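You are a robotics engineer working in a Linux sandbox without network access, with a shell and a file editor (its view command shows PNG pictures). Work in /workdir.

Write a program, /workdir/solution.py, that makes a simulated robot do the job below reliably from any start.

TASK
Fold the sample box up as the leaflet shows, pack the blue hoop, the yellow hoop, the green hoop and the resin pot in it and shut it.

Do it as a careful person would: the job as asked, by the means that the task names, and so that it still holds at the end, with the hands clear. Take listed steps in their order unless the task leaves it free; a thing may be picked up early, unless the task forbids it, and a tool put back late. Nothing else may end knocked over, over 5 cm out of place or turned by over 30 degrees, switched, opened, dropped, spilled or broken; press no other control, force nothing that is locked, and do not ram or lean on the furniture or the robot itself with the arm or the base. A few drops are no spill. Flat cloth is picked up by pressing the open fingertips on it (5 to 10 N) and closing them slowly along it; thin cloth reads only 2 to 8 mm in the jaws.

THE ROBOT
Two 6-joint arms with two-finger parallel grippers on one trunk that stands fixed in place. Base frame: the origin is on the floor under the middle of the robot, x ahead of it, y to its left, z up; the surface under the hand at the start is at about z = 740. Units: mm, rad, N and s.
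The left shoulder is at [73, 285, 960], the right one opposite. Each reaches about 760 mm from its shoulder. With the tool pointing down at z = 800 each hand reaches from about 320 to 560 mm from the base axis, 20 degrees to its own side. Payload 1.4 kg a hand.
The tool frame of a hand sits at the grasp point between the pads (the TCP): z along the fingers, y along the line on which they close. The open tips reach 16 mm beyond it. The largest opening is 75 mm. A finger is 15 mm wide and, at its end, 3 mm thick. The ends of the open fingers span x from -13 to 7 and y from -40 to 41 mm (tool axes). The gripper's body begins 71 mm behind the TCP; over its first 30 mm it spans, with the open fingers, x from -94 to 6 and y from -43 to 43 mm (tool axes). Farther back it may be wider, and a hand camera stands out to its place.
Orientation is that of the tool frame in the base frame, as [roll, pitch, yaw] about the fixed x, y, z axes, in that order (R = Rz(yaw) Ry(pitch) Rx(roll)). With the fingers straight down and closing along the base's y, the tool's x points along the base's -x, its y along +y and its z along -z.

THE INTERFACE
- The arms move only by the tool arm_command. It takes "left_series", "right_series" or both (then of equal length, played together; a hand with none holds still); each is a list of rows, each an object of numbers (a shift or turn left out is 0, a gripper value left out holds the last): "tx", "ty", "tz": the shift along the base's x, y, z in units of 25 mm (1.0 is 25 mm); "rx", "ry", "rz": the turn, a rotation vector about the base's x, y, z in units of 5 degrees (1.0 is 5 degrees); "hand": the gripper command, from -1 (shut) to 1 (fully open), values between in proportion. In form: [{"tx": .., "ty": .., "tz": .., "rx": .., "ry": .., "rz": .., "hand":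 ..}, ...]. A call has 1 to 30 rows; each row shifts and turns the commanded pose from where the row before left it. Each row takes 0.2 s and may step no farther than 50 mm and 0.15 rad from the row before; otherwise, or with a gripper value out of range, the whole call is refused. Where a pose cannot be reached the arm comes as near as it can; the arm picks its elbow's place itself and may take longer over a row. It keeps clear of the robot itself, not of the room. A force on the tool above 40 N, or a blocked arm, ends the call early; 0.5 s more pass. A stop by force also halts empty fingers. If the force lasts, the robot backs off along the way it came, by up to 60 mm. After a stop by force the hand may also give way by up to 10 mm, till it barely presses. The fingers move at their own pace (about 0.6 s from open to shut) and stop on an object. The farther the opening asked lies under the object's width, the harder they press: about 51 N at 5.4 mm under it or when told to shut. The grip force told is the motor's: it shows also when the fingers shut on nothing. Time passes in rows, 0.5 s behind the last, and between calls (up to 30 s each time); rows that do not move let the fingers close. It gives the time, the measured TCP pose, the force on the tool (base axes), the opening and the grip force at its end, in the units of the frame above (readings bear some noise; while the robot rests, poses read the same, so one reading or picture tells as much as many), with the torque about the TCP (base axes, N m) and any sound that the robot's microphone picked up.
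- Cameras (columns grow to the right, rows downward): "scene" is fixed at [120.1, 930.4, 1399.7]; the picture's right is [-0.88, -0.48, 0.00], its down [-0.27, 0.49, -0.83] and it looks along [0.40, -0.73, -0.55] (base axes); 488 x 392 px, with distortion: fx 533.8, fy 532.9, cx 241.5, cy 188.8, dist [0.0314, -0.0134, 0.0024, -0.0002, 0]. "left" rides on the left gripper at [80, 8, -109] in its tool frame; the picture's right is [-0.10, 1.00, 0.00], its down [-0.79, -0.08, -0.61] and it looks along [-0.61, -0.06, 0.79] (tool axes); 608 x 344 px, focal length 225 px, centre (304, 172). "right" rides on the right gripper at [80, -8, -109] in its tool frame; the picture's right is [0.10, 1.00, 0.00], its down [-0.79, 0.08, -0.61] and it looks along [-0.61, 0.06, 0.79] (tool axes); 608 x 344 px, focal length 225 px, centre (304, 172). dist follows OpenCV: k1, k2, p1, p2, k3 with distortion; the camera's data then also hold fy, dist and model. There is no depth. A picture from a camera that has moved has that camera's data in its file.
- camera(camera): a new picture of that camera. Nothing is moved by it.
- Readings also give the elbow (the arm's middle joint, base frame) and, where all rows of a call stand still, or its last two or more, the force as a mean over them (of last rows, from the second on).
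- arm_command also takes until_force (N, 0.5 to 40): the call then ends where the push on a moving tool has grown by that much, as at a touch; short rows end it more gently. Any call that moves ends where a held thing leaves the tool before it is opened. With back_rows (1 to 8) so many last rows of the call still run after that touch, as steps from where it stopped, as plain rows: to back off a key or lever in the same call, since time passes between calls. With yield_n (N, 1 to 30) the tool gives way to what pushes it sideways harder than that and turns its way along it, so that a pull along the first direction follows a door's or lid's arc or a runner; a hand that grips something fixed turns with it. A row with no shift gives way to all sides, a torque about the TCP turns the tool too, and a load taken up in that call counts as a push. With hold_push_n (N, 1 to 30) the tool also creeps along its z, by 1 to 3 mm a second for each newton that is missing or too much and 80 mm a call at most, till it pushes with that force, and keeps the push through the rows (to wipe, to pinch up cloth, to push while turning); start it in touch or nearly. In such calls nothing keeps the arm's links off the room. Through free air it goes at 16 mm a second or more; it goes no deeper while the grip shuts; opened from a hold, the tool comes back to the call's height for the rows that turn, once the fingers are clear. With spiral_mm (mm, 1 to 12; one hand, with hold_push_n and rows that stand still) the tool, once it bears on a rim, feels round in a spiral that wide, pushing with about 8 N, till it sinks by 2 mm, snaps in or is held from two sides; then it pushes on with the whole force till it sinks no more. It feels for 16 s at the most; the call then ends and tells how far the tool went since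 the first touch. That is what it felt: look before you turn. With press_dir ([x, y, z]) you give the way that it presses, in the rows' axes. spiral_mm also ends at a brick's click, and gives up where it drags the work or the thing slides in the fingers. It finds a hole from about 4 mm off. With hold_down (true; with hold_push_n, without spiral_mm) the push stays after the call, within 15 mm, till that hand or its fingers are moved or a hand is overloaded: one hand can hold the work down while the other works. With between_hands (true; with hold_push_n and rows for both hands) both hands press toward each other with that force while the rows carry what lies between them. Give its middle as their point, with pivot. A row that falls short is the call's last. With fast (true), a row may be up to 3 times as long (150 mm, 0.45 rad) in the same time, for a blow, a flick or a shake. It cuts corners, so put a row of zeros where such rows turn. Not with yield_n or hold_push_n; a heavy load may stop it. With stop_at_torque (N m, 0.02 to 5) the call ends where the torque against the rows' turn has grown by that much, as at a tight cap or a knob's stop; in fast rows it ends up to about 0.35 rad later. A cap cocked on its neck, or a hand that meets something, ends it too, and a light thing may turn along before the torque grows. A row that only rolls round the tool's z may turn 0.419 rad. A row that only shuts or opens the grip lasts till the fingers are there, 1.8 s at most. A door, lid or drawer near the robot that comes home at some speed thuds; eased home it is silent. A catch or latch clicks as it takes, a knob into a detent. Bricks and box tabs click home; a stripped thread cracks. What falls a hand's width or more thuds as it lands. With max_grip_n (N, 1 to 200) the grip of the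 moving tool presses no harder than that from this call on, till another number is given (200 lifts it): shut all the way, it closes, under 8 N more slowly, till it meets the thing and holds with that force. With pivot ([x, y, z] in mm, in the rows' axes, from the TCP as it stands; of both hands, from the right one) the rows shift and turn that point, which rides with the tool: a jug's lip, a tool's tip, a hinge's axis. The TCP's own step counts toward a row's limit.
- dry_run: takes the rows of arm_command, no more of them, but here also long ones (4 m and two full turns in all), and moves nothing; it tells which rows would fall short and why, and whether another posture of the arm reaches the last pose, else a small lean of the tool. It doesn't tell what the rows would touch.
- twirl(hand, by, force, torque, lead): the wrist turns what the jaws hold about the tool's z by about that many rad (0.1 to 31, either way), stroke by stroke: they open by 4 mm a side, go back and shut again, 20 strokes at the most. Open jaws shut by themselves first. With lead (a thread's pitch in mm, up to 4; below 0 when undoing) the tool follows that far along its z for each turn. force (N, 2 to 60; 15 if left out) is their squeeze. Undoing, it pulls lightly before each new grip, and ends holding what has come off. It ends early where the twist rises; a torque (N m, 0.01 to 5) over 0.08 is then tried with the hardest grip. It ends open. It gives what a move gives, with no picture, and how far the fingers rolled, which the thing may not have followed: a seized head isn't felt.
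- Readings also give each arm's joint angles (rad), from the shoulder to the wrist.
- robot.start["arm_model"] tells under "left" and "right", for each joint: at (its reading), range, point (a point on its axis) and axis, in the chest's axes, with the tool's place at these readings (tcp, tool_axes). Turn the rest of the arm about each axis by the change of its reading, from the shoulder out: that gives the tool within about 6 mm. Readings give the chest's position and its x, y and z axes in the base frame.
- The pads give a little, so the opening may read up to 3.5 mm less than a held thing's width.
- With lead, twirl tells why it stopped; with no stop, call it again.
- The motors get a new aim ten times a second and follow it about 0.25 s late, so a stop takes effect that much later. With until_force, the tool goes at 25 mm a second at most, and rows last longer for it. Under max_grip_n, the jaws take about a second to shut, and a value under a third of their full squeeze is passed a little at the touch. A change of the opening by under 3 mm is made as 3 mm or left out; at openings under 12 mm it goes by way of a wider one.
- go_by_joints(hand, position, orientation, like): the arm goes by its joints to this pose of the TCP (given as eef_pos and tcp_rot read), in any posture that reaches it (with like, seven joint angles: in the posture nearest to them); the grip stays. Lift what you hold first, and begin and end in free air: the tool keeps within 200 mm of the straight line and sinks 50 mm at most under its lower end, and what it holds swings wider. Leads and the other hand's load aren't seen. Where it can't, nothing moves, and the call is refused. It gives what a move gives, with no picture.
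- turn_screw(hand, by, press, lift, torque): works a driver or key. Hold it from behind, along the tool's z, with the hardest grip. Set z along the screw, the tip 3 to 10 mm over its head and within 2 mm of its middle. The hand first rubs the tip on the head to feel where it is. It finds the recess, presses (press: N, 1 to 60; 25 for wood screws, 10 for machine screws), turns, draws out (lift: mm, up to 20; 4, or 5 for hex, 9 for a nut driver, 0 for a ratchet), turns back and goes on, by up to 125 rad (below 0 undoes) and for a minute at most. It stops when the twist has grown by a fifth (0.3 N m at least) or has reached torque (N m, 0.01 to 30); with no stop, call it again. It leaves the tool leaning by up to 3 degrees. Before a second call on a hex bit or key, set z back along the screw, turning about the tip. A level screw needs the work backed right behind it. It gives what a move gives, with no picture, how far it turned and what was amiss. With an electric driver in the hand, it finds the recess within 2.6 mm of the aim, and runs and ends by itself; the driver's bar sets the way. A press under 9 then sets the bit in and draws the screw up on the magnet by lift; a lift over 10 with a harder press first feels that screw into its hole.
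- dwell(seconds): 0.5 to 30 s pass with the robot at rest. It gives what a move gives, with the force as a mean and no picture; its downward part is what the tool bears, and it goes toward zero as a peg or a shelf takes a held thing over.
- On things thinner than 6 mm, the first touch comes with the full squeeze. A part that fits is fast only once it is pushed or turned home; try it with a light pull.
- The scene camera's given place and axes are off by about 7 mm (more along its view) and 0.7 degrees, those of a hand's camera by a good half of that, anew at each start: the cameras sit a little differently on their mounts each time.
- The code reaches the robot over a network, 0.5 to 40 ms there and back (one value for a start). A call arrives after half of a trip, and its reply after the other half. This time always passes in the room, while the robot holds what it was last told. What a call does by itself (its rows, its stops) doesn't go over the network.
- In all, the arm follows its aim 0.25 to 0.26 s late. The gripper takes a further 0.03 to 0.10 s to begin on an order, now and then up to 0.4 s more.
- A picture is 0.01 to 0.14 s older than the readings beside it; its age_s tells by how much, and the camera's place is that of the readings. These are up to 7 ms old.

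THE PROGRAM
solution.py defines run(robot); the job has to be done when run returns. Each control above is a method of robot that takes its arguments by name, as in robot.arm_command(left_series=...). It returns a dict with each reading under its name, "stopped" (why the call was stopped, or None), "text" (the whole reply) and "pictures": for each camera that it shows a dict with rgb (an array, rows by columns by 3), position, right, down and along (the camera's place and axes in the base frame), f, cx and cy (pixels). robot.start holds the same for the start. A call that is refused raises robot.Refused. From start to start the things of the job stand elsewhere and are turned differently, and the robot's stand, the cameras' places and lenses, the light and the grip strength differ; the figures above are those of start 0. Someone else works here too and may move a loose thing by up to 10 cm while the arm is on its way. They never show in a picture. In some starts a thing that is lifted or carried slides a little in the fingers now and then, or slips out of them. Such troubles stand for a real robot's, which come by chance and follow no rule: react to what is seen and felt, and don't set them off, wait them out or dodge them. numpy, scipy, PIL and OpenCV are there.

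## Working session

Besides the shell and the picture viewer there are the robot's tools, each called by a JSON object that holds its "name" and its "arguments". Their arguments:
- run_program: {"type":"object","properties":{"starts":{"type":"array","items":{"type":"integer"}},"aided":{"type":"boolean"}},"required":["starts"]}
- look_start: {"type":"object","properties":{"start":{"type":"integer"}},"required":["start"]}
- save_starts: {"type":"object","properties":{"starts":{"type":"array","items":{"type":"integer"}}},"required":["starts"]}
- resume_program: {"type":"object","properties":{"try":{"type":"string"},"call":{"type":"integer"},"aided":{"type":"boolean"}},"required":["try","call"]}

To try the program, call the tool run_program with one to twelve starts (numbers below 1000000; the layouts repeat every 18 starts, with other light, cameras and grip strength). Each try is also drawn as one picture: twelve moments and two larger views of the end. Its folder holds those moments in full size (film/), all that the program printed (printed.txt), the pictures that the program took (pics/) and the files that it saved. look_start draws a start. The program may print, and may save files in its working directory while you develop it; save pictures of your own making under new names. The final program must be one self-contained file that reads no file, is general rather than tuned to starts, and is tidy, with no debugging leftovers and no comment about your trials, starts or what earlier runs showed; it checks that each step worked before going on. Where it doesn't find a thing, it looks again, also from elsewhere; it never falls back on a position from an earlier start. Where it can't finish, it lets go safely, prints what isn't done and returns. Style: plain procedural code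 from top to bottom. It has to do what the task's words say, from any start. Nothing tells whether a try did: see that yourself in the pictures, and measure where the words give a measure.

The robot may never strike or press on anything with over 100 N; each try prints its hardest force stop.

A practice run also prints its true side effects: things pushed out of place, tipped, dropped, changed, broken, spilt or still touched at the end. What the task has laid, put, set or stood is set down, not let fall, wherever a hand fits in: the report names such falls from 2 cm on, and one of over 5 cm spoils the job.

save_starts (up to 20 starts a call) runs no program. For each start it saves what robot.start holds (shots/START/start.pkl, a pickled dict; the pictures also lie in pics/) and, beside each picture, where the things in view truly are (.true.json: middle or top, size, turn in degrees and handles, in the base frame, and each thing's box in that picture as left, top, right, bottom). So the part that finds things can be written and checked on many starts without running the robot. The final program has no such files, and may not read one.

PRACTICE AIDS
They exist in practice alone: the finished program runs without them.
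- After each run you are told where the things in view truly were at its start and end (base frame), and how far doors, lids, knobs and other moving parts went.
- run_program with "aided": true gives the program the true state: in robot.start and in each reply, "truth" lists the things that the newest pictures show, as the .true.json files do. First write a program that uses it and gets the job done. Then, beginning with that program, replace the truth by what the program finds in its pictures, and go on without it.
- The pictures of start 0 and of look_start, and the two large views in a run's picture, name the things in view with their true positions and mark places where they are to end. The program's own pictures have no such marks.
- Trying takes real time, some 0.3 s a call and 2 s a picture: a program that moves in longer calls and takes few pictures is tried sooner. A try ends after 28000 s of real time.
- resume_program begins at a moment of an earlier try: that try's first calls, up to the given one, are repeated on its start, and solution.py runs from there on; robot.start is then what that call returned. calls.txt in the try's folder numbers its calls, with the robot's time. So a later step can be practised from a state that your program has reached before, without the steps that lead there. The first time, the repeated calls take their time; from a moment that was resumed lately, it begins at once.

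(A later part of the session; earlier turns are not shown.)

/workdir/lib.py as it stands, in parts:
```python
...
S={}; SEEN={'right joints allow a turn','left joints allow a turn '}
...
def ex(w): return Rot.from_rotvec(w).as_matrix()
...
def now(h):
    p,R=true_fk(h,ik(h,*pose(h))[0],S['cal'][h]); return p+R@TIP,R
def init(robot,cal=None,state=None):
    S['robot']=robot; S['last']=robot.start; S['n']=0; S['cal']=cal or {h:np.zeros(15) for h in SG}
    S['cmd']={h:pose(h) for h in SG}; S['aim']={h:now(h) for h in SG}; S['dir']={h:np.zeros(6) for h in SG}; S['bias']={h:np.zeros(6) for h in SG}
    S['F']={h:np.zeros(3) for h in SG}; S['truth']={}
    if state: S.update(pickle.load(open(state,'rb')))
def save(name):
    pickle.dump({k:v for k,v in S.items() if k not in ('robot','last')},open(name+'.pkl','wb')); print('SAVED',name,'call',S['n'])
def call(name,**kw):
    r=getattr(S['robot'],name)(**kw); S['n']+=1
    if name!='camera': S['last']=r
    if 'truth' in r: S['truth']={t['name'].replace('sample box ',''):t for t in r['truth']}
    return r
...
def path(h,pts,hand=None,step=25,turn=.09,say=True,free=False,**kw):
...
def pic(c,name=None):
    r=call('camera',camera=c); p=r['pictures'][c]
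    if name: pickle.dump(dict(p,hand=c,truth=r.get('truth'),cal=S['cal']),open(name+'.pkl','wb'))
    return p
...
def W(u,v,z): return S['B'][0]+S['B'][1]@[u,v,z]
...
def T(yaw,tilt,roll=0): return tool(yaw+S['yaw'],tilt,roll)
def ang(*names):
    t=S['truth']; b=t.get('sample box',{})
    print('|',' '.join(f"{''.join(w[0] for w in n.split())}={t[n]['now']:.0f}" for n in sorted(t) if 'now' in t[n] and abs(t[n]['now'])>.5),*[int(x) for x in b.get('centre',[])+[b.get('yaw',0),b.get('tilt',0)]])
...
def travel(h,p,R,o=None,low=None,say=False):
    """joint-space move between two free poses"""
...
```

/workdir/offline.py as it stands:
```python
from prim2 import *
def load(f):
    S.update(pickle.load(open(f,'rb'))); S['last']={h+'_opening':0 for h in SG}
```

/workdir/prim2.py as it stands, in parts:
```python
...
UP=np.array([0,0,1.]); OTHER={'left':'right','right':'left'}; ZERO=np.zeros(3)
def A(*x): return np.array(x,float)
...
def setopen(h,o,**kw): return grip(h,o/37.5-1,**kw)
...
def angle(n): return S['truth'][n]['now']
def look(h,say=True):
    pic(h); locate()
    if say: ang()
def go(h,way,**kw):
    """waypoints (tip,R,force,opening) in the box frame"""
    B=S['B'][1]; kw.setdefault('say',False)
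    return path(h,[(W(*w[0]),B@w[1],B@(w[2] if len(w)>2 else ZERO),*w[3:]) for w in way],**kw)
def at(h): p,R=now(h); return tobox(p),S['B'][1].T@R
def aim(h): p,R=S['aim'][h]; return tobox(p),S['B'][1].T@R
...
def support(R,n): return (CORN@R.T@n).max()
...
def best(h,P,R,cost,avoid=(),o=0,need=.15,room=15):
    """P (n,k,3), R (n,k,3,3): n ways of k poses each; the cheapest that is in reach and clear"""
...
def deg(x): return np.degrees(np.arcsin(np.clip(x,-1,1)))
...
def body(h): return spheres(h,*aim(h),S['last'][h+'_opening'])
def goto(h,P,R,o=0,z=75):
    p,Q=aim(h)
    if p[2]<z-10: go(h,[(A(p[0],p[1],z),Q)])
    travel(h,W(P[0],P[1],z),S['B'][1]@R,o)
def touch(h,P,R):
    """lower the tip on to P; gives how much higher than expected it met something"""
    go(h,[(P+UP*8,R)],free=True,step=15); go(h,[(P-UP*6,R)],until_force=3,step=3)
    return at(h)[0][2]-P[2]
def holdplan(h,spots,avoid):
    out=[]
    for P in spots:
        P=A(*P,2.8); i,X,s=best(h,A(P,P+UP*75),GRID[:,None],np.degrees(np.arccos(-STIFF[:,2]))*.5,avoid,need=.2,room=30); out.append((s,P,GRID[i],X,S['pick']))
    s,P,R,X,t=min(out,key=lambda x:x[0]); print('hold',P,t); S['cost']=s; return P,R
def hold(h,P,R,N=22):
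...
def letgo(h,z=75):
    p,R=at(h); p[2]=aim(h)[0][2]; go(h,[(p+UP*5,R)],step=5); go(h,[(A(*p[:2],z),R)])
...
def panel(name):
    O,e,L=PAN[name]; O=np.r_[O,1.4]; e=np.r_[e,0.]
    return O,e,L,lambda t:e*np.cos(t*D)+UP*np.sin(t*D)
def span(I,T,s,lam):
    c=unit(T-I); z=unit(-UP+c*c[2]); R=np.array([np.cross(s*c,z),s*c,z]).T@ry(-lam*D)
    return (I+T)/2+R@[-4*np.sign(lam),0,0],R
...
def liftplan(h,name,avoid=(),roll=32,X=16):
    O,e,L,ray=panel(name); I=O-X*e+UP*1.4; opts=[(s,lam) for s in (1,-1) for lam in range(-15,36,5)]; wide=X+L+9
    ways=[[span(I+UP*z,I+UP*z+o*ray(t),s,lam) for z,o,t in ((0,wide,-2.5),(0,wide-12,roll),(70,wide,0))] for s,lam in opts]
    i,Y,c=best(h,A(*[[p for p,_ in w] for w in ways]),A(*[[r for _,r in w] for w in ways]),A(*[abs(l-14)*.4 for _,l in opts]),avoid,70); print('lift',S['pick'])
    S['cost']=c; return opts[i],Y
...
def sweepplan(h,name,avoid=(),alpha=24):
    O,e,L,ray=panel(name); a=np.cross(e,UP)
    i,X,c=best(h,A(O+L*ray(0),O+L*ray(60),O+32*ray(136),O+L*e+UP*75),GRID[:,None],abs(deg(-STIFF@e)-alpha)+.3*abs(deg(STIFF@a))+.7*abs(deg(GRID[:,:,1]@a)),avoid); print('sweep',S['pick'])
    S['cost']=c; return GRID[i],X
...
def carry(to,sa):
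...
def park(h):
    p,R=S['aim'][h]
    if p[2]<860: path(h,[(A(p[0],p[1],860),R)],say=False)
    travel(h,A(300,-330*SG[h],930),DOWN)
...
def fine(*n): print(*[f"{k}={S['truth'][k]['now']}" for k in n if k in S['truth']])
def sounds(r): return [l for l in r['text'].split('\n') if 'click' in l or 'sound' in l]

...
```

{"name": "resume_program", "arguments": {"try": "040_start0", "call": 250, "aided": true}}

```text
start 0: the program ran to its end; ended at 606 s after 82 calls; force stops 1, the hardest at 48 N; side effects: none; picture: runs/052_start0/film.png
truly, at the start (base frame, mm): sample box middle [375.0, 17.0, 741.0], turned -80.0 degrees; blue hoop middle [428.0, -212.0, 758.0], turned 169.0 degrees; sample box inside top [377.0, 17.0, 743.0], turned -80.0 degrees; yellow hoop middle [350.0, -197.0, 758.0], turned 169.0 degrees; green hoop middle [413.0, -295.0, 758.0], turned 169.0 degrees; resin pot middle [334.0, -280.0, 759.0], turned 169.0 degrees; sample box front wall middle [283.0, 1.0, 741.0], turned to -0.0 degrees (shut 90.0, open 0.0); sample box wall top middle [256.0, -3.0, 741.0], turned to -0.0 degrees (shut 90.0, open 0.0); sample box inner wall middle [230.0, -8.0, 741.0], turned to -0.0 degrees (shut 90.0, open 0.0); sample box left front ear middle [263.0, 110.0, 741.0], turned to -0.0 degrees (shut 90.0, open 0.0); sample box right front ear middle [300.0, -108.0, 741.0], turned to -0.0 degrees (shut 90.0, open 0.0); sample board middle [381.0, -246.0, 744.0], turned 169.0 degrees; sample box left side middle [357.0, 126.0, 741.0], turned to 0.0 degrees (shut 90.0, open 0.0); sample box right side middle [394.0, -92.0, 741.0], turned to 0.0 degrees (shut 90.0, open 0.0); sample box back wall middle [467.0, 33.0, 741.0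], turned to -0.0 degrees (shut 90.0, open 0.0); sample box left back ear middle [448.0, 141.0, 741.0], turned to 0.0 degrees (shut 90.0, open 0.0)
truly, at the end (base frame, mm): sample box middle [483.0, 55.0, 742.0], turned -124.0 degrees; blue hoop middle [428.0, -212.0, 758.0], turned 169.0 degrees; sample box inside top [485.0, 54.0, 743.0], turned -124.0 degrees; yellow hoop middle [350.0, -197.0, 758.0], turned 169.0 degrees; green hoop middle [413.0, -295.0, 758.0], turned 169.0 degrees; resin pot middle [334.0, -280.0, 759.0], turned 169.0 degrees; sample board middle [381.0, -246.0, 744.0], turned 169.0 degrees; sample box inner wall middle [386.0, 121.0, 783.0], turned to 20.7 degrees (shut 90.0, open 0.0); sample box wall top middle [387.0, 121.0, 757.0], turned to 56.3 degrees (shut 90.0, open 0.0); sample box left front ear middle [462.0, 145.0, 770.0], turned to 86.2 degrees (shut 90.0, open 0.0); sample box front wall middle [407.0, 107.0, 747.0], turned to 14.3 degrees (shut 90.0, open 0.0); sample box right front ear middle [391.0, 39.0, 773.0], turned to 86.7 degrees (shut 90.0, open 0.0); sample box left side middle [534.0, 130.0, 765.0], turned to 79.9 degrees (shut 90.0, open 0.0); sample box right side middle [430.0, -22.0, 765.0], turned to 72.5 degrees (shut 90.0, open 0.0); sample box right back ear middle [503.0, -41.0, 772.0], turned to 80.3 degrees (shut 90.0, open 0.0); sample box right lid wing middle [579.0, -131.0, 742.0], turned to 0.0 degrees (shut 90.0, open 0.0)
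truly, parts that move: sample box front wall turns from 90 (shut) to 0 (open) degrees: -0 at the start, -2.2 to 33.8 on the way, 14.3 at the end; sample box wall top turns from 90 (shut) to 0 (open) degrees: -0 at the start, -0 to 98.6 on the way, 56.3 at the end; sample box inner wall turns from 90 (shut) to 0 (open) degrees: -0 at the start, -0 to 40.4 on the way, 20.7 at the end; sample box left front ear turns from 90 (shut) to 0 (open) degrees: -0 at the start, -0 to 98.8 on the way, 86.2 at the end; sample box right front ear turns from 90 (shut) to 0 (open) degrees: -0 at the start, -0 to 91 on the way, 86.7 at the end; sample box left side turns from 90 (shut) to 0 (open) degrees: 0 at the start, 0 to 86.9 on the way, 79.9 at the end; sample box right side turns from 90 (shut) to 0 (open) degrees: 0 at the start, 0 to 91.9 on the way, 72.5 at the end; sample box back wall turns from 90 (shut) to 0 (open) degrees: -0 at the start, -0.7 to 0.1 on the way, -0 at the end
 104 742 -109 0
lifted 43.2 42.4 want 40.8 roll 36.3 None | iw=28 lbe=86 lfe=88 ls=81 rbe=88 rfe=87 rs=87 wt=15 415 104 742 -109 0
| fw=-1 iw=7 lbe=86 lfe=86 ls=80 rbe=88 rfe=87 rs=87 wt=4 425 100 742 -109 0
SAVED lifted call 282
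(-1, 0, 55) l cost 0 m 0.16 gap 21 z [24.  0.] cam -90 / -70.0 r cost 12 m 0.26 gap 19 z [ 0. 10.] cam 140
hold [ 35.  -50.    2.8] r cost 4 m 0.22 gap 30 z [11. 10.] cam -161
dz -0.42390865567275615
292 l aim [-135.7   55.    40.1] err [-5.9  6.5 -4.4] F [-5.1  3.2  0.6] o 0.0 38.2  | fw=4 iw=23 lbe=86 lfe=86 ls=80 rbe=80 rfe=86 rs=87 wt=17 442 91 741 -113 0
293 l aim [-111.7   55.    70.8] err [-3.4  4.7 -2.7] F [-4.   1.7 -0.1] o 54.8 0.1  | fw=24 iw=39 lbe=86 lfe=86 ls=80 rbe=80 rfe=86 rs=87 wt=34 446 88 741 -114 0
294 l aim [-56.6  55.   59.7] err [-12.4   2.6  -2. ] F [-4.   0.4  4.1] o 54.6 0.1  | fw=34 iw=40 lbe=86 lfe=89 ls=80 rbe=80 rfe=86 rs=87 wt=78 446 88 741 -114 0
295 l aim [-56.3  55.   36.1] err [-10.6   1.4   8.7] F [-4.9  5.8 29.7] o 46.4 0.1  | fw=31 iw=39 lbe=86 lfe=99 ls=87 rbe=80 rfe=91 rs=91 wt=87 446 88 741 -114 0
TEXT 296 stopped in row 5 (left hand): the force on the tool passed its limit at 48 N (the readings are from after the stop); the commanded pose is now the measured one
296 l aim [-64.7  55.   19.4] err [ 6.2  1.6 28.4] F [-2.8  3.  16.5] o 30.4 0.1 stopped in row 5 (left hand): the force on the tool passed its limit at 48 N (the rea | fw=29 iw=36 lbe=86 lfe=97 ls=87 rbe=80 rfe=90 rs=91 wt=91 446 88 741 -114 0
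0.0 [-1.1, 1.4, 2.5] [-65.2  56.5  42.8] [] [9.3, 91.1, 33.6] tab u -80.06 z 52.16
0.0 [-1.6, 1.4, 1.9] [-65.2  56.5  42.8] [] [9.3, 91.1, 33.6] tab u -80.06 z 52.16
SAVED squeezed call 300
0.820999527123746
SAVED ontop call 306
4.0 [0.7, -0.7, 0.0] [-63.2 -79.6  54.3] [] [9.3, 90.8, 33.5] tab u -80.35 z 52.41
4.0 [2.1, 0.8, 7.1] [-61.7 -85.1  50.3] [] [9.3, 90.8, 33.4] tab u -80.42 z 52.47
4.0 [-0.6, -1.1, 10.4] [-62.1 -85.5  49.1] [] [9.3, 90.8, 33.4] tab u -80.42 z 52.47
4.0 [-0.7, -1.8, 16.1] [-63.2 -86.2  48.1] [] [9.3, 90.7, 33.4] tab u -80.49 z 52.53
4.0 [0.0, -0.9, 21.3] [-63.8 -87.   47.4] [] [9.3, 90.6, 33.4] tab u -80.57 z 52.59
3.8 [0.5, -0.2, 25.8] [-65.2 -89.4  45.2] [] [9.3, 90.6, 33.4] tab u -80.57 z 52.59
3.8 [-0.3, -1.4, 26.2] [-65.8 -91.2  41.9] [] [9.3, 90.6, 33.4] tab u -80.57 z 52.59
54.4 [-1.9, 2.2, 2.1] [-103.9   50.6   43.3] [] [20.2, 98.6, 33.5] tab u -66.07 z 47.37
| fw=14 iw=21 lbe=86 lfe=86 ls=80 rbe=80 rfe=87 rs=72 wt=56 483 55 742 -124 0
SAVED locked call 332
```

```bash
cd /workdir; head -10 runs/052_start0/printed.txt | cut -c1-220; ls runs/052_start0/pics | grep png | tr '\n' ' '
```

```text
carry [ 0.  89.4 29.2] l cost -1 m 0.16 gap 71 z [ 0. -8.] cam 180
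pinch 2.4
| fw=1 lbe=86 lfe=86 ls=80 rbe=88 rfe=87 rs=87 412 103 742 -109 0
SAVED minus20 call 265
lift l cost 0 m 0.17 gap 53 z [ 2. 15.] cam -89
lifted 51.8 43.2 want 50.4 roll 36.0 None | iw=21 lbe=86 lfe=87 ls=80 rbe=88 rfe=87 rs=87 wt=18 412 104 742 -109 0
lifted 43.2 42.4 want 40.8 roll 36.3 None | iw=28 lbe=86 lfe=88 ls=81 rbe=88 rfe=87 rs=87 wt=15 415 104 742 -109 0
| fw=-1 iw=7 lbe=86 lfe=86 ls=80 rbe=88 rfe=87 rs=87 wt=4 425 100 742 -109 0
SAVED lifted call 282
(-1, 0, 55) l cost 0 m 0.16 gap 21 z [24.  0.] cam -90 / -70.0 r cost 12 m 0.26 gap 19 z [ 0. 10.] cam 140
301_left.png 307_left.png 314_left.png 319_left.png 335_left.png 341_left.png 352_scene.png 354_scene.png 358_left.png 361_right.png 363_scene.png 365_scene.png 367_scene.png 369_scene.png 371_scene.png 373_scene.png 375_scene.png 376_right.png 378_scene.png 384_left.png 
```

```bash
cd /workdir
cat >> prim2.py <<'E'
def lift(h,name,how,rolls=(36,40,40),X=7,say=True):
    O,e,L,ray=panel(name); I=O-X*e+UP*1.4; F=-UP*20; o=X+L+9; t0=-2.8
    at_=lambda o,t,z=0:span(I+UP*z,I+UP*z+o*ray(t),*how)
    goto(h,*at_(o,t0),o); look(h,False)
    I[2]+=touch(h,*at_(o,t0))
    go(h,[(*at_(o,t0),F*.8)])
    for c,roll in enumerate(rolls):
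        go(h,[(*at_(o-7,t0),F*.8)],hand=25/37.5-1,max_grip_n=10); o=setopen(h,25,max_grip_n=10)[h+'_opening']; log=[o]
        steps=np.r_[-2.2,-1.4,0,2,4,np.arange(roll,5,-3.5)[::-1]]
        for part in np.array_split(steps,3):
            o=go(h,[(*at_(o,t),F) for t in part],hand=(o-3.2)/37.5-1,step=4,max_grip_n=10)[h+'_opening']; log+=[o,round((S['B'][1].T@S['last'][h+'_wrist_force'])[2])]
        if say: print('lifted',log,f'roll {deg(at(h)[1][2,1]):.1f}',end=' '); ang()
        go(h,[(*at_(o,t),F) for t in np.arange(roll,14,-4)],step=4); o+=7
        go(h,[(*at_(o,14),F*.6,o)]+[(*at_(o,t),F*.7) for t in (14,6,t0) if c<len(rolls)-1],step=3,max_grip_n=200)
    go(h,[(*at_(o,14,6),ZERO),at_(o,14,70)],step=12)
def hold(h,P,R,N=27):
    goto(h,P,R); dz=touch(h,P+UP*support(R,-UP),R); r=go(h,[(at(h)[0],R,-UP*N)]); print('held dz %.1f'%dz,r[h+'_wrist_force'],r['stopped'])
def sweep(h,name,R,goal,a0,H=3):
    O,e,L,ray=panel(name); low=support(R,-UP); z=R[:,2]; r=L-13
    d=lambda t:np.interp(t,(50,76),(min(12,(L*np.sin(a0*D)-low)/-z[2]),12))
    edge=lambda t,x=0:O+L*ray(t)+d(t)*z+e*(support(R,-e)+.2*d(t)+1+x)
    Q=edge(a0,10); Q[2]=low; dz=touch(h,Q,R); O=O+UP*dz; print('dz',dz)
    go(h,[(edge(a0,10)+UP*2,R),(edge(a0,6),R)],step=4)
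    def face(t):
        m=ray(t+90); return O+r*ray(t)-m*(1.4+support(R,m)),R,m*(2+t/50)
    go(h,[(edge(a0),R,-e*H)]+[(edge(t),R,-e*H) for t in np.arange(76,a0+4,-8)[::-1]],step=3,say=True)
    go(h,[face(t) for t in np.arange(goal,89,-11)[::-1]],step=4,say=True)
    go(h,[(face(t)[0]+UP*3,R) for t in (135,110,85) if t<goal]+[(O+35*e+UP*40,R),(O+35*e+UP*75,R)],step=8)
def crease(name,goal,spots,rolls=(36,40,40)):
    out=[]
    for h in SG:
        R,X=sweepplan(h,name); c=S['cost']; H=holdplan(OTHER[h],spots,[X]); out.append((c+S['cost'],h,R,H))
    c,h,R,H=min(out,key=lambda x:x[0]); g=OTHER[h]
    how,X=liftplan(h,name,[body(g)],max(rolls),7); lift(h,name,how,rolls); look(h); a0=angle(name) if name in S['truth'] else 13
    O,e,L,ray=panel(name); goto(h,O+(L+12)*e,R); hold(g,*H)
    sweep(h,name,R,goal,a0); letgo(g); park(g); look(h); park(h)
def resync(h,p):
    call('go_by_joints',hand=h,position=list(p),orientation=[np.pi,0,np.pi]); S['cmd'][h]=(A(*p),Rot.from_euler('xyz',[np.pi,0,np.pi]).as_matrix()); S['aim'][h]=now(h); S['dir'][h]=np.zeros(6); S['bias'][h]=np.zeros(6); S['F'][h]=ZERO
E
sed -i "s/; print('sweep',S\['pick'\])//; s/print('hold',P,t); //" prim2.py
cat > solution.py <<'E'
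import sys; sys.path.insert(0,'/workdir')
from prim2 import *
def run(robot):
    init(robot,state='/workdir/runs/047_start0/ontop.pkl'); S['n']=332
    resync('left',(300,330,950)); resync('right',(300,-330,950)); save('locked')
    carry((380,-20,90),90); park('left'); park('right'); save('at90')
    crease('right lid wing',172,[(u,v) for u in (140,190,225) for v in (20,55)]); save('wing1')
    crease('left lid wing',172,[(u,v) for u in (140,190,225) for v in (-20,-55)]); save('wing2')
    crease('lid flap',172,[(u,v) for u in (135,160) for v in (-30,0,30)]); save('flap'); pic('scene')
E
```

```text
(no output)
```

{"name": "resume_program", "arguments": {"try": "047_start0", "call": 332, "aided": true}}

```text
start 0: the program ran to its end; ended at 879 s after 153 calls; force stops 1, the hardest at 44 N; side effects: none; picture: runs/053_start0/film.png
truly, at the start (base frame, mm): sample box middle [375.0, 17.0, 741.0], turned -80.0 degrees; blue hoop middle [428.0, -212.0, 758.0], turned 169.0 degrees; sample box inside top [377.0, 17.0, 743.0], turned -80.0 degrees; yellow hoop middle [350.0, -197.0, 758.0], turned 169.0 degrees; green hoop middle [413.0, -295.0, 758.0], turned 169.0 degrees; resin pot middle [334.0, -280.0, 759.0], turned 169.0 degrees; sample box front wall middle [283.0, 1.0, 741.0], turned to -0.0 degrees (shut 90.0, open 0.0); sample box wall top middle [256.0, -3.0, 741.0], turned to -0.0 degrees (shut 90.0, open 0.0); sample box inner wall middle [230.0, -8.0, 741.0], turned to -0.0 degrees (shut 90.0, open 0.0); sample box left front ear middle [263.0, 110.0, 741.0], turned to -0.0 degrees (shut 90.0, open 0.0); sample box right front ear middle [300.0, -108.0, 741.0], turned to -0.0 degrees (shut 90.0, open 0.0);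 sample board middle [381.0, -246.0, 744.0], turned 169.0 degrees; sample box left side middle [357.0, 126.0, 741.0], turned to 0.0 degrees (shut 90.0, open 0.0); sample box right side middle [394.0, -92.0, 741.0], turned to 0.0 degrees (shut 90.0, open 0.0); sample box back wall middle [467.0, 33.0, 741.0], turned to -0.0 degrees (shut 90.0, open 0.0); sample box left back ear middle [448.0, 141.0, 741.0], turned to 0.0 degrees (shut 90.0, open 0.0)
truly, at the end (base frame, mm): sample box middle [436.0, -3.0, 742.0], turned 14.0 degrees; blue hoop middle [428.0, -212.0, 758.0], turned 169.0 degrees; sample box inside top [435.0, -2.0, 743.0], turned 14.0 degrees; yellow hoop middle [350.0, -197.0, 758.0], turned 169.0 degrees; green hoop middle [413.0, -295.0, 758.0], turned 169.0 degrees; resin pot middle [334.0, -280.0, 759.0], turned 169.0 degrees; sample box lid flap middle [370.0, 253.0, 742.0], turned to 0.0 degrees (shut 90.0, open 0.0); sample board middle [381.0, -246.0, 744.0], turned 169.0 degrees; sample box left lid wing middle [293.0, 150.0, 744.0], turned to 8.1 degrees (shut 90.0, open 0.0); sample box lid middle [391.0, 172.0, 741.0], turned to 0.0 degrees (shut 90.0, open 0.0); sample box right lid wing middle [479.0, 198.0, 756.0], turned to 55.2 degrees (shut 90.0, open 0.0); sample box left front ear middle [396.0, -82.0, 766.0], turned to 89.6 degrees (shut 90.0, open 0.0); sample box wall top middle [452.0, -67.0, 790.0], turned to 89.2 degrees (shut 90.0, open 0.0); sample box back wall middle [412.0, 87.0, 742.0], turned to -0.1 degrees (shut 90.0, open 0.0); sample box left back ear middle [361.0, 47.0, 766.0], turned to 86.1 degrees (shut 90.0, open 0.0); sample box front wall middle [453.0, -71.0, 766.0], turned to 89.4 degrees (shut 90.0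, open 0.0)
truly, parts that move: sample box front wall turns from 90 (shut) to 0 (open) degrees: -0 at the start, -0 to 90.5 on the way, 89.4 at the end; sample box wall top turns from 90 (shut) to 0 (open) degrees: -0 at the start, -0 to 89.2 on the way, 89.2 at the end; sample box inner wall turns from 90 (shut) to 0 (open) degrees: -0 at the start, -0 to 119.4 on the way, 90 at the end; sample box left front ear turns from 90 (shut) to 0 (open) degrees: -0 at the start, -0 to 90 on the way, 89.6 at the end; sample box right front ear turns from 90 (shut) to 0 (open) degrees: -0 at the start, -0 to 89.6 on the way, 89.6 at the end; sample box left side turns from 90 (shut) to 0 (open) degrees: 0 at the start, 0 to 89.2 on the way, 89.2 at the end; sample box right side turns from 90 (shut) to 0 (open) degrees: 0 at the start, 0 to 89.3 on the way, 89.2 at the end; sample box back wall turns from 90 (shut) to 0 (open) degrees: -0 at the start, -1 to 0.1 on the way, -0.1 at the end
5 rad)
TEXT 446 left hand out of reach, approached as far as the arm can: row 1 (row 1: the arm would meet the other arm; short by 4.0 mm and 0.087 rad)
UNREACHABLE -0.03 [0.3 0.8 1.1 1.6 1.8 0.6]
UNREACHABLE -0.22 [0.3 1.  0.9 1.8 1.9 0.8]
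TEXT 448 left hand out of reach, approached as far as the arm can: row 2 (row 2: the arm would meet the other arm; short by 7.0 mm and 0.017 rad)
lifted [26.6, 22.6, -1, 18.6, 0, 14.6, -1] roll 18.5 | iw=90 lbe=86 llw=8 ls=89 rbe=87 rlw=55 rs=89 wt=89 435 -4 742 14 0
UNREACHABLE -0.22 [0.2 0.7 1.2 1.5 1.7 0.6]
TEXT 449 left hand out of reach, approached as far as the arm can: row 1 (row 1: the arm would meet the other arm; short by 4.0 mm and 0.017 rad)
UNREACHABLE -0.0 [0.1 0.6 1.4 1.3 1.5 0.3]
UNREACHABLE -0.04 [0.3 0.8 1.1 1.6 1.8 0.7]
UNREACHABLE -0.29 [0.4 1.  0.8 1.8 2.  0.9]
TEXT 455 left hand out of reach, approached as far as the arm can: row 2 (row 2: the arm would meet the other arm; short by 12.0 mm and 0.035 rad)
lifted [24.6, 20.6, 0, 16.6, 0, 12.6, 1] roll 19.0 | iw=90 lbe=86 llw=8 ls=89 rbe=87 rlw=55 rs=89 wt=89 435 -4 742 14 0
UNREACHABLE -0.29 [0.2 0.7 1.2 1.5 1.7 0.6]
TEXT 456 left hand out of reach, approached as far as the arm can: row 1 (row 1: the arm would meet the other arm; short by 5.0 mm and 0.035 rad)
UNREACHABLE -0.04 [0.3 0.8 1.1 1.6 1.8 0.7]
UNREACHABLE -0.29 [0.4 1.  0.8 1.8 2.  0.9]
TEXT 462 left hand out of reach, approached as far as the arm can: row 2 (row 2: the arm would meet the other arm; short by 11.0 mm and 0.035 rad)
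lifted [24.6, 20.6, 0, 16.6, -1, 12.6, 0] roll 19.2 | iw=90 lbe=86 llw=8 ls=89 rbe=87 rlw=55 rs=89 wt=89 435 -4 742 14 0
UNREACHABLE -0.29 [0.2 0.7 1.2 1.5 1.7 0.6]
TEXT 463 left hand out of reach, approached as far as the arm can: row 1 (row 1: the arm would meet the other arm; short by 5.0 mm and 0.035 rad)
UNREACHABLE -0.0 [0.2 0.7 1.2 1.5 1.7 0.5]
UNREACHABLE -0.38 [0.2 0.7 0.8 1.9 1.7 0.5]
| fw=89 iw=90 lbe=86 llw=8 ls=89 rbe=87 rlw=55 rs=89 wt=89 435 -4 742 14 0
UNREACHABLE -0.29 [-0.2  0.2  2.3  0.3  1.2  0.1]
held dz 3.3 [-0.4, 0.7, 26.9] None
dz -1.0512492120332526
475 l aim [255.4  -3.5  27.6] err [-6.4 -3.   3.9] F [0.1 0.4 1. ] o 0.0 39.1  | fw=89 iw=90 lbe=86 llw=8 ls=89 rbe=87 rlw=55 rs=89 wt=89 435 -3 742 14 0
476 l aim [220.3   0.    7.1] err [ 4.7  0.9 -3.6] F [1.4 1.2 3. ] o 0.0 39.5  | fw=89 iw=90 lbe=86 llw=8 ls=89 rbe=87 rlw=55 rs=89 wt=89 436 -3 742 14 0
| iw=90 lbe=86 llw=8 ls=89 rbe=87 rlw=55 rs=89 wt=89 436 -3 742 14 0
SAVED flap call 484
```

```bash
cd /workdir; head -22 runs/053_start0/printed.txt | cut -c1-200
```

```text
SAVED locked call 334
carry [ 0.  86.5 29.4] l cost 0 m 0.44 gap 64 z [ 0. -0.] cam 0
pinch 2.8
| fw=89 iw=90 lbe=86 lfe=90 ls=89 rbe=88 rs=89 wt=89 384 -17 742 1 0
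SAVED at90 call 346
lift l cost 0 m 0.44 gap 45 z [-15.   2.] cam 1
lifted [45.6, 45.2, 24, 44.0, 28, 41.0, 25] roll 34.7 | lbe=86 ls=89 rbe=88 rlw=45 rs=89 384 -17 742 1 0
lifted [41.0, 40.6, 23, 37.6, 26, 34.2, 24] roll 39.4 | lbe=86 ls=89 rbe=88 rlw=65 rs=89 384 -18 742 1 0
lifted [35.2, 35.2, 24, 34.8, 24, 34.0, 24] roll 39.7 | lbe=86 ls=89 rbe=88 rlw=67 rs=89 384 -18 742 1 0
| lbe=86 rbe=88 rfe=90 rlw=28 rs=89 383 -18 742 2 0
held dz 4.5 [-0.1, 1.0, 30.0] None
dz -0.768294424891935
383 l aim [192.1 -95.8  28.1] err [ 1.  -2.3 -3.5] F [ 1.1 -4.9 -0.5] o 0.0 38.5  | iw=90 lbe=86 ls=89 rbe=88 rlw=70 rs=89 383 -18 742 2 0
384 l aim [195.  -55.    6.9] err [ -3.6 -24.4  -1.8] F [ 0.7 -3.5  5.6] o 0.0 38.9  | iw=90 lbe=86 ls=89 rbe=88 rlw=104 rs=89 383 -18 742 2 0
TEXT 388 right hand out of reach, approached as far as the arm can: row 1 (row 1: the arm would meet the other arm; short by 8.0 mm and 0.0 rad)
| lbe=86 rbe=88 rlw=55 rs=89 wt=89 385 -16 742 3 0
SAVED wing1 call 392
lift r cost 1078 m -0.10 gap 44 z [20. -2.] cam -179
UNREACHABLE -0.02 [ 1.   1.5  0.3  1.4  1.2 -0.6]
UNREACHABLE -0.03 [ 0.9  1.6  0.3  1.5  1.  -0.7]
lifted [49.2, 48.8, 26, 43.6, 10, 38.8, 26] roll 26.6 | iw=90 lbe=86 llw=6 ls=89 rbe=88 rlw=55 rs=89 wt=89 387 -17 742 3 0
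UNREACHABLE -0.03 [ 1.   1.5  0.3  1.3  1.2 -0.5]
```

```bash
cd /workdir
cat >> prim2.py <<'E'
def arc(L,X,a0,goal,top):
    """rows of (panel angle, roll of the hand, opening) that fold a panel, the inner tip standing X inside its crease"""
    out=[]; t=max(-2.6,min(a0-58,25))
    for a in np.arange(a0,goal+.1,1.):
        c,s=np.cos(a*D),np.sin(a*D); x,z=X+L*c,L*s-1.4; tip=np.degrees(np.arctan2(.68*L*s-1.4*c-1.4,X+.68*L*c+1.4*s))
        if a==a0: depth=z*np.cos(t*D)-x*np.sin(t*D)
        stick=np.degrees(np.arctan2(z,x)-np.arcsin(min(1,depth/np.hypot(x,z))))
        if stick>top and a-top<55: break
        t=min(top,max(t,stick) if a<100 else np.clip(tip,t-1,t+1)); edge=x*np.cos(t*D)+z*np.sin(t*D)
        if edge<3: break
        out.append((a,t,edge+1.4*np.sin((a-t)*D) if a<90+t else (X*s+1.4*(1+c))/np.sin((a-t)*D)))
    return np.array(out)
def compass(h,name,how,X,a0,goal,top=38):
    O,e,L,ray=panel(name); I=O-X*e+UP*1.4; F=-UP*20; way=arc(L,X,a0,goal,top); t0=way[0,1]; wide=min(75,way[0,2]+9)
    def at_(o,t,z=0): J=I+UP*(z+2*np.sin(max(t,0)*D)); return span(J,J+o*ray(t),*how)
    goto(h,*at_(wide,t0),wide); look(h,False)
    P,R=at_(wide,t0); go(h,[(P-R[:,2]*45,R)],free=True); I[2]+=touch(h,P,R); go(h,[(*at_(wide,t0),F*.8)]); log=[]; off=0
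    if a0<45:
        go(h,[(*at_(way[0,2]+2,t0),F*.8)],hand=25/37.5-1,max_grip_n=10); off=setopen(h,25,max_grip_n=10)[h+'_opening']-way[0,2]; log=[round(off,1)]
    s=np.r_[0,np.cumsum(np.maximum(abs(np.diff(way[:,1]))/np.where(way[1:,1]<3,1.2,3.5),abs(np.diff(way[:,2]))/3.1))]
    pts=np.array([np.interp(np.linspace(0,s[-1],int(s[-1])+2),s,w) for w in way.T]).T
    for part in np.array_split(pts,max(3,len(pts)//6)):
        bite=lambda a,t:np.interp(a-t,(50,65),(1,0))
        r=go(h,[(*at_(o+off*bite(a,t),t),F,o+(off-3)*bite(a,t)) for a,t,o in part],step=9,max_grip_n=10 if part[0,0]-part[0,1]<55 else 22); a,t,o=part[-1]
        if bite(a,t)==1: off=r[h+'_opening']-o
        log+=[f"[{a:.0f} o{o:.0f}/{r[h+'_opening']:.0f} g{r[h+'_grip_force']:.0f} F{r[h+'_wrist_force'][2]:.0f} {angle(name) if name in S['truth'] else -1:.0f}]"]
    print(name,'X',X,*log,r['stopped'] or ''); rest=.583*(way[-1,0]-14.6)+3
    back=[p for p in pts[::-1] if p[0]>rest]; a,t,o=back[-1]; o+=off*bite(a,t)
    go(h,[(*at_(o+off*bite(a,t),t),F*.7,o+off*bite(a,t)) for a,t,o in back],step=9,max_grip_n=200)
    o=min(75,o+8); P,R=at_(o,t); go(h,[(P,R,F*.3,o),(P-R[:,2]*5,R),(P-R[:,2]*50,R)],step=12)
    return rest
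def fold(h,name,goal):
    L=panel(name)[2]; a=0; how,X=liftplan(h,name,[body(OTHER[h])],38,20)
    for k in range(5):
        X=7 if a<10 else min(L+8,68-L*np.cos(a*D)); want=compass(h,name,how,round(X),a,goal); look(h,False); a=angle(name) if name in S['truth'] else want; print('rest',round(want),a,S['truth']['sample box']['centre'])
        if want>.583*(goal-16)+3: break
E
cat > /tmp/o.py <<'E'
import sys; sys.path.insert(0,'/workdir')
from offline import *
for L in (40.3,48.5):
  for X,a0 in ((7,0),(7,18),(22,18),(28,18),(28,28),(38,45),(48,80),(56,80)):
    w=arc(L,X,a0,172,38); print(L,X,a0,w[0],w[len(w)//2],w[-1])
E
python3 /tmp/o.py
cat > solution.py <<'E'
import sys; sys.path.insert(0,'/workdir')
from prim2 import *
def run(robot):
    init(robot,state='/workdir/runs/053_start0/at90.pkl')
    fold('left','lid flap',172); save('flap')
    fold('left','right lid wing',172); save('wing1')
    fold('left','left lid wing',172); park('left'); save('wing2'); pic('scene')
E
```

```text
40.3 7 0 [ 0.  -2.6 47.4] [23.  17.1 46.5] [46.  37.3 44.8]
40.3 7 18 [18.  -2.6 45.3] [42.  17.7 43.6] [65.  37.7 41.1]
40.3 22 18 [18.  -2.6 60.3] [50.  17.4 55.3] [82.  37.5 46.3]
40.3 28 18 [18.  -2.6 66.3] [55.  18.2 59.3] [91.  37.7 46.5]
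40.3 28 28 [28.  -2.6 63.4] [91.  29.5 44.2] [154.   38.   13.8]
40.3 38 45 [45.  -2.6 66.2] [106.   20.3  39.6] [166.   30.2  13.2]
40.3 48 80 [80.  22.  66.5] [126.   33.2  39.5] [172.   10.9  20.7]
40.3 56 80 [80.  22.  73.9] [126.   27.8  46.4] [172.    7.5  29.3]
48.5 7 0 [ 0.  -2.6 55.6] [23.  17.6 54.7] [45.  37.3 53. ]
48.5 7 18 [18.  -2.6 52.9] [41.  17.4 51.3] [64.  37.8 48.8]
48.5 22 18 [18.  -2.6 67.9] [48.  17.5 63.1] [78.  37.9 54.5]
48.5 28 18 [18.  -2.6 73.9] [51.  17.6 67.5] [84.  37.6 55.8]
48.5 28 28 [28.  -2.6 70.5] [89.  32.1 50.6] [150.   38.   15.3]
48.5 38 45 [45.  -2.6 71.8] [103.   20.2  42.7] [160.   38.   15.4]
48.5 48 80 [80.  22.  70.9] [125.   38.   40.9] [169.   23.7  16.1]
48.5 56 80 [80.  22.  78.3] [126.   34.7  45.9] [172.   12.1  22.7]
```

{"name": "resume_program", "arguments": {"try": "053_start0", "call": 346, "aided": true}}

```text
start 0: the program ran to its end; ended at 826 s after 149 calls; force stops 0; side effects: none; picture: runs/054_start0/film.png
truly, at the start (base frame, mm): sample box middle [375.0, 17.0, 741.0], turned -80.0 degrees; blue hoop middle [428.0, -212.0, 758.0], turned 169.0 degrees; sample box inside top [377.0, 17.0, 743.0], turned -80.0 degrees; yellow hoop middle [350.0, -197.0, 758.0], turned 169.0 degrees; green hoop middle [413.0, -295.0, 758.0], turned 169.0 degrees; resin pot middle [334.0, -280.0, 759.0], turned 169.0 degrees; sample box front wall middle [283.0, 1.0, 741.0], turned to -0.0 degrees (shut 90.0, open 0.0); sample box wall top middle [256.0, -3.0, 741.0], turned to -0.0 degrees (shut 90.0, open 0.0); sample box inner wall middle [230.0, -8.0, 741.0], turned to -0.0 degrees (shut 90.0, open 0.0); sample box left front ear middle [263.0, 110.0, 741.0], turned to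 -0.0 degrees (shut 90.0, open 0.0); sample box right front ear middle [300.0, -108.0, 741.0], turned to -0.0 degrees (shut 90.0, open 0.0); sample board middle [381.0, -246.0, 744.0], turned 169.0 degrees; sample box left side middle [357.0, 126.0, 741.0], turned to 0.0 degrees (shut 90.0, open 0.0); sample box right side middle [394.0, -92.0, 741.0], turned to 0.0 degrees (shut 90.0, open 0.0); sample box back wall middle [467.0, 33.0, 741.0], turned to -0.0 degrees (shut 90.0, open 0.0); sample box left back ear middle [448.0, 141.0, 741.0], turned to 0.0 degrees (shut 90.0, open 0.0)
truly, at the end (base frame, mm): sample box middle [384.0, -27.0, 742.0], turned 0.0 degrees; blue hoop middle [428.0, -212.0, 758.0], turned 169.0 degrees; sample box inside top [384.0, -25.0, 743.0], turned 0.0 degrees; yellow hoop middle [350.0, -197.0, 758.0], turned 169.0 degrees; green hoop middle [413.0, -295.0, 758.0], turned 169.0 degrees; resin pot middle [334.0, -280.0, 759.0], turned 169.0 degrees; sample box lid flap middle [384.0, 217.0, 761.0], turned to 92.7 degrees (shut 90.0, open 0.0); sample board middle [381.0, -246.0, 744.0], turned 169.0 degrees; sample box left lid wing middle [302.0, 157.0, 759.0], turned to 90.2 degrees (shut 90.0, open 0.0); sample box lid middle [384.0, 154.0, 742.0], turned to 0.0 degrees (shut 90.0, open 0.0); sample box wall top middle [385.0, -93.0, 790.0], turned to 89.2 degrees (shut 90.0, open 0.0); sample box left front ear middle [327.0, -93.0, 766.0], turned to 89.6 degrees (shut 90.0, open 0.0); sample box right lid wing middle [466.0, 157.0, 759.0], turned to 90.5 degrees (shut 90.0, open 0.0); sample box front wall middle [385.0, -96.0, 766.0], turned to 89.4 degrees (shut 90.0, open 0.0); sample box inner wall middle [385.0, -89.0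, 766.0], turned to 90.0 degrees (shut 90.0, open 0.0); sample box left back ear middle [324.0, 40.0, 766.0], turned to 86.0 degrees (shut 90.0, open 0.0)
truly, parts that move: sample box front wall turns from 90 (shut) to 0 (open) degrees: -0 at the start, -0 to 89.4 on the way, 89.4 at the end; sample box wall top turns from 90 (shut) to 0 (open) degrees: -0 at the start, -0 to 89.2 on the way, 89.2 at the end; sample box inner wall turns from 90 (shut) to 0 (open) degrees: -0 at the start, -0 to 90 on the way, 90 at the end; sample box left front ear turns from 90 (shut) to 0 (open) degrees: -0 at the start, -0 to 89.6 on the way, 89.6 at the end; sample box right front ear turns from 90 (shut) to 0 (open) degrees: -0 at the start, -0 to 89.6 on the way, 89.6 at the end; sample box left side turns from 90 (shut) to 0 (open) degrees: 0 at the start, 0 to 89.2 on the way, 89.2 at the end; sample box right side turns from 90 (shut) to 0 (open) degrees: 0 at the start, 0 to 89.3 on the way, 89.2 at the end; sample box back wall turns from 90 (shut) to 0 (open) degrees: -0 at the start, -0.1 to 0.1 on the way, -0 at the end
lift l cost 0 m 0.66 gap 51 z [ -2. -15.] cam 91
TEXT 357 stopped in row 5 (left hand): the held thing left the tool; the commanded pose is now the measured one
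lid flap X 7 2.5 [8 o46/48 g12 F28 8] [28 o45/46 g12 F25 30] [47 o43/42 g0 F3 22] stopped in row 5 (left hand): the held thing left the tool; the commanded pose is now the measured one
rest 22 21.5 [383.0, -20.0, 742.0]
lid flap X 32 -0.0 [42 o64/63 g13 F27 41] [91 o47/48 g0 F22 88] [120 o31/29 g0 F20 118] [160 o13/11 g0 F18 152] 
rest 88 81.3 [382.0, -24.0, 742.0]
lid flap X 47 [108 o50/48 g0 F26 113] [142 o31/30 g0 F21 144] [171 o21/22 g0 F23 171] 
rest 94 92.8 [382.0, -24.0, 742.0]
SAVED flap call 389
lift l cost 0 m 0.46 gap 51 z [-15.   2.] cam 1
right lid wing X 7 -4.0 [8 o47/43 g6 F24 8] [27 o46/41 g11 F26 27] [46 o45/37 g5 F22 42] 
rest 21 16.7 [381.0, -25.0, 742.0]
right lid wing X 29 -2.9 [29 o66/62 g12 F24 30] [59 o59/54 g8 F22 59] [91 o47/42 g5 F13 87] 
rest 47 35.3 [381.0, -25.0, 742.0]
right lid wing X 35 -7.7 [57 o61/50 g2 F23 70] [102 o42/42 g0 F20 95] [124 o31/31 g0 F21 118] [163 o12/11 g1 F14 157] 
rest 90 80.8 [380.0, -25.0, 742.0]
right lid wing X 48 [111 o49/51 g0 F13 100] [144 o31/32 g0 F14 128] [172 o21/20 g0 F23 167] 
rest 95 90.6 [377.0, -26.0, 742.0]
SAVED wing1 call 448
lift l cost 0 m 0.34 gap 51 z [-15.  -2.] cam -1
left lid wing X 7 0.6 [8 o47/48 g12 F23 9] [27 o46/46 g6 F18 30] [46 o45/42 g0 F14 48] 
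rest 21 20.2 [377.0, -26.0, 742.0]
left lid wing X 30 -2.5 [39 o65/61 g9 F19 38] [85 o50/46 g4 F13 83] [117 o32/32 g5 F12 94] [157 o13/12 g1 F12 139] 
rest 86 71.3 [384.0, -27.0, 742.0]
left lid wing X 48 [103 o52/54 g0 F22 103] [136 o35/34 g0 F22 138] [171 o21/22 g0 F23 170] 
rest 94 90.2 [384.0, -27.0, 742.0]
SAVED wing2 call 494
```

```bash
cd /workdir
cat >> prim2.py <<'E'
def uz(t): return A(np.cos(t*D),0,np.sin(t*D))
def lidpoint(lam,s,d=0,b=None):
    b=np.interp(lam,(0,45,79,110,137,161,180),(0,28,49,65,77.5,85,90)) if b is None else b
    return A(69,0,1.4)+48.4*uz(b)+s*uz(lam)+d*uz(lam+90)
def across(s,lam,t): return ry(-t*D)@ex(A(lam*D,0,0))@np.array([np.cross(A(s,0,0),-UP),A(s,0,0),-UP]).T
def choose(h,opts,make,cost,avoid=(),o=0):
    ways=[make(*k) for k in opts]
    i,X,c=best(h,A(*[[w[0] for w in x] for x in ways]),A(*[[w[1] for w in x] for x in ways]),A(*[cost(*k) for k in opts]),avoid,o); print(opts[i],S['pick'])
    return opts[i],ways[i],X
def shut(h,g):
    horn=lambda s,lam,v:[(A(-62.5,v,50.7+z),across(s,lam,30)) for z in (3.5,40)]
    k,(low,high),Y=choose(g,[(s,lam,v) for s in (1,-1) for lam in range(-30,31,10) for v in (-25,0,25)],horn,lambda s,lam,v:abs(lam)*.3+abs(v)*.2,o=5)
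    raise_=lambda s,lam:[(lidpoint(a,128,13,.55*a),across(s,lam,np.interp(a,(0,75),(-5,42)))) for a in range(0,76,15)]
    k,way,X=choose(h,[(s,lam) for s in (1,-1) for lam in range(-20,21,10)],raise_,lambda s,lam:abs(lam)*.3,[Y],30)
    def over(s,lam,v):
        out=[]
        for a in (20,35,50,65,80,95,110,125,140,150,158,164,170,176,180):
            R=across(s,lam,np.interp(a,(20,110,180),(-32,-24,-18))); z=R[:,2]; m=uz(a+90)
            P=lidpoint(a,128,-1.4)+20*z+A(support(R,A(-1,0,0))+6,0,0) if a<75 else lidpoint(a,106,-1.4)-m*support(R,m)
            out.append((P+A(0,v,0),R))
        return out
    k,sw,X=choose(h,[(s,lam,v) for s in (1,-1) for lam in range(-30,31,10) for v in (-30,0,30)],over,lambda s,lam,v:abs(lam)*.3+abs(v)*.1,[Y])
    P,R=way[0]; goto(h,P,R,30,90); look(h,False)
    goto(g,*low,5,90); print(touch(g,*low)); go(g,[(at(g)[0],low[1],-UP*14)])
    go(h,[(P+UP*40,R),(P,R)],free=True); print(setopen(h,0,max_grip_n=15)[h+'_opening'])
    go(h,way[1:],step=15,say=True); go(h,way[4:1:-1],step=15); P,R=way[2]; go(h,[(P,R,ZERO,30),(P,R),(P-R[:,2]*50,R)],max_grip_n=200,say=True)
    P,R=sw[0]; travel(h,W(*P+A(25,0,70)),S['B'][1]@R,0); go(h,[(P+A(25,0,0),R)],free=True); save('under')
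    for i,j in ((0,4),(4,7),(7,9),(9,10),(10,11),(11,12),(12,13)):
        go(h,sw[i:j],step=12 if j<9 else 5); pic('scene'); print(at(h)[0]-aim(h)[0],end=' '); fine('back wall','lid','lid flap','left lid wing','right lid wing')
        if j in (10,12): pic(g)
    save('entered'); go(g,[(low[0]+A(0,0,5),low[1]),(high[0]-A(25,0,0),high[1])])
    go(h,sw[13:],step=4,say=True)
    for f in (10,20): r=go(h,[(*sw[-1],-UP*f)]); print(sounds(r)); pic('scene'); fine('back wall','lid','lid flap','left lid wing','right lid wing')
    letgo(h,120); call('dwell',seconds=2); pic('scene'); pic(g); fine('back wall','lid','lid flap','left lid wing','right lid wing')
E
cat > solution.py <<'E'
import sys; sys.path.insert(0,'/workdir')
from prim2 import *
def run(robot):
    init(robot,state='/workdir/runs/054_start0/wing2.pkl')
    shut('left','right')
E
```

```text
(no output)
```

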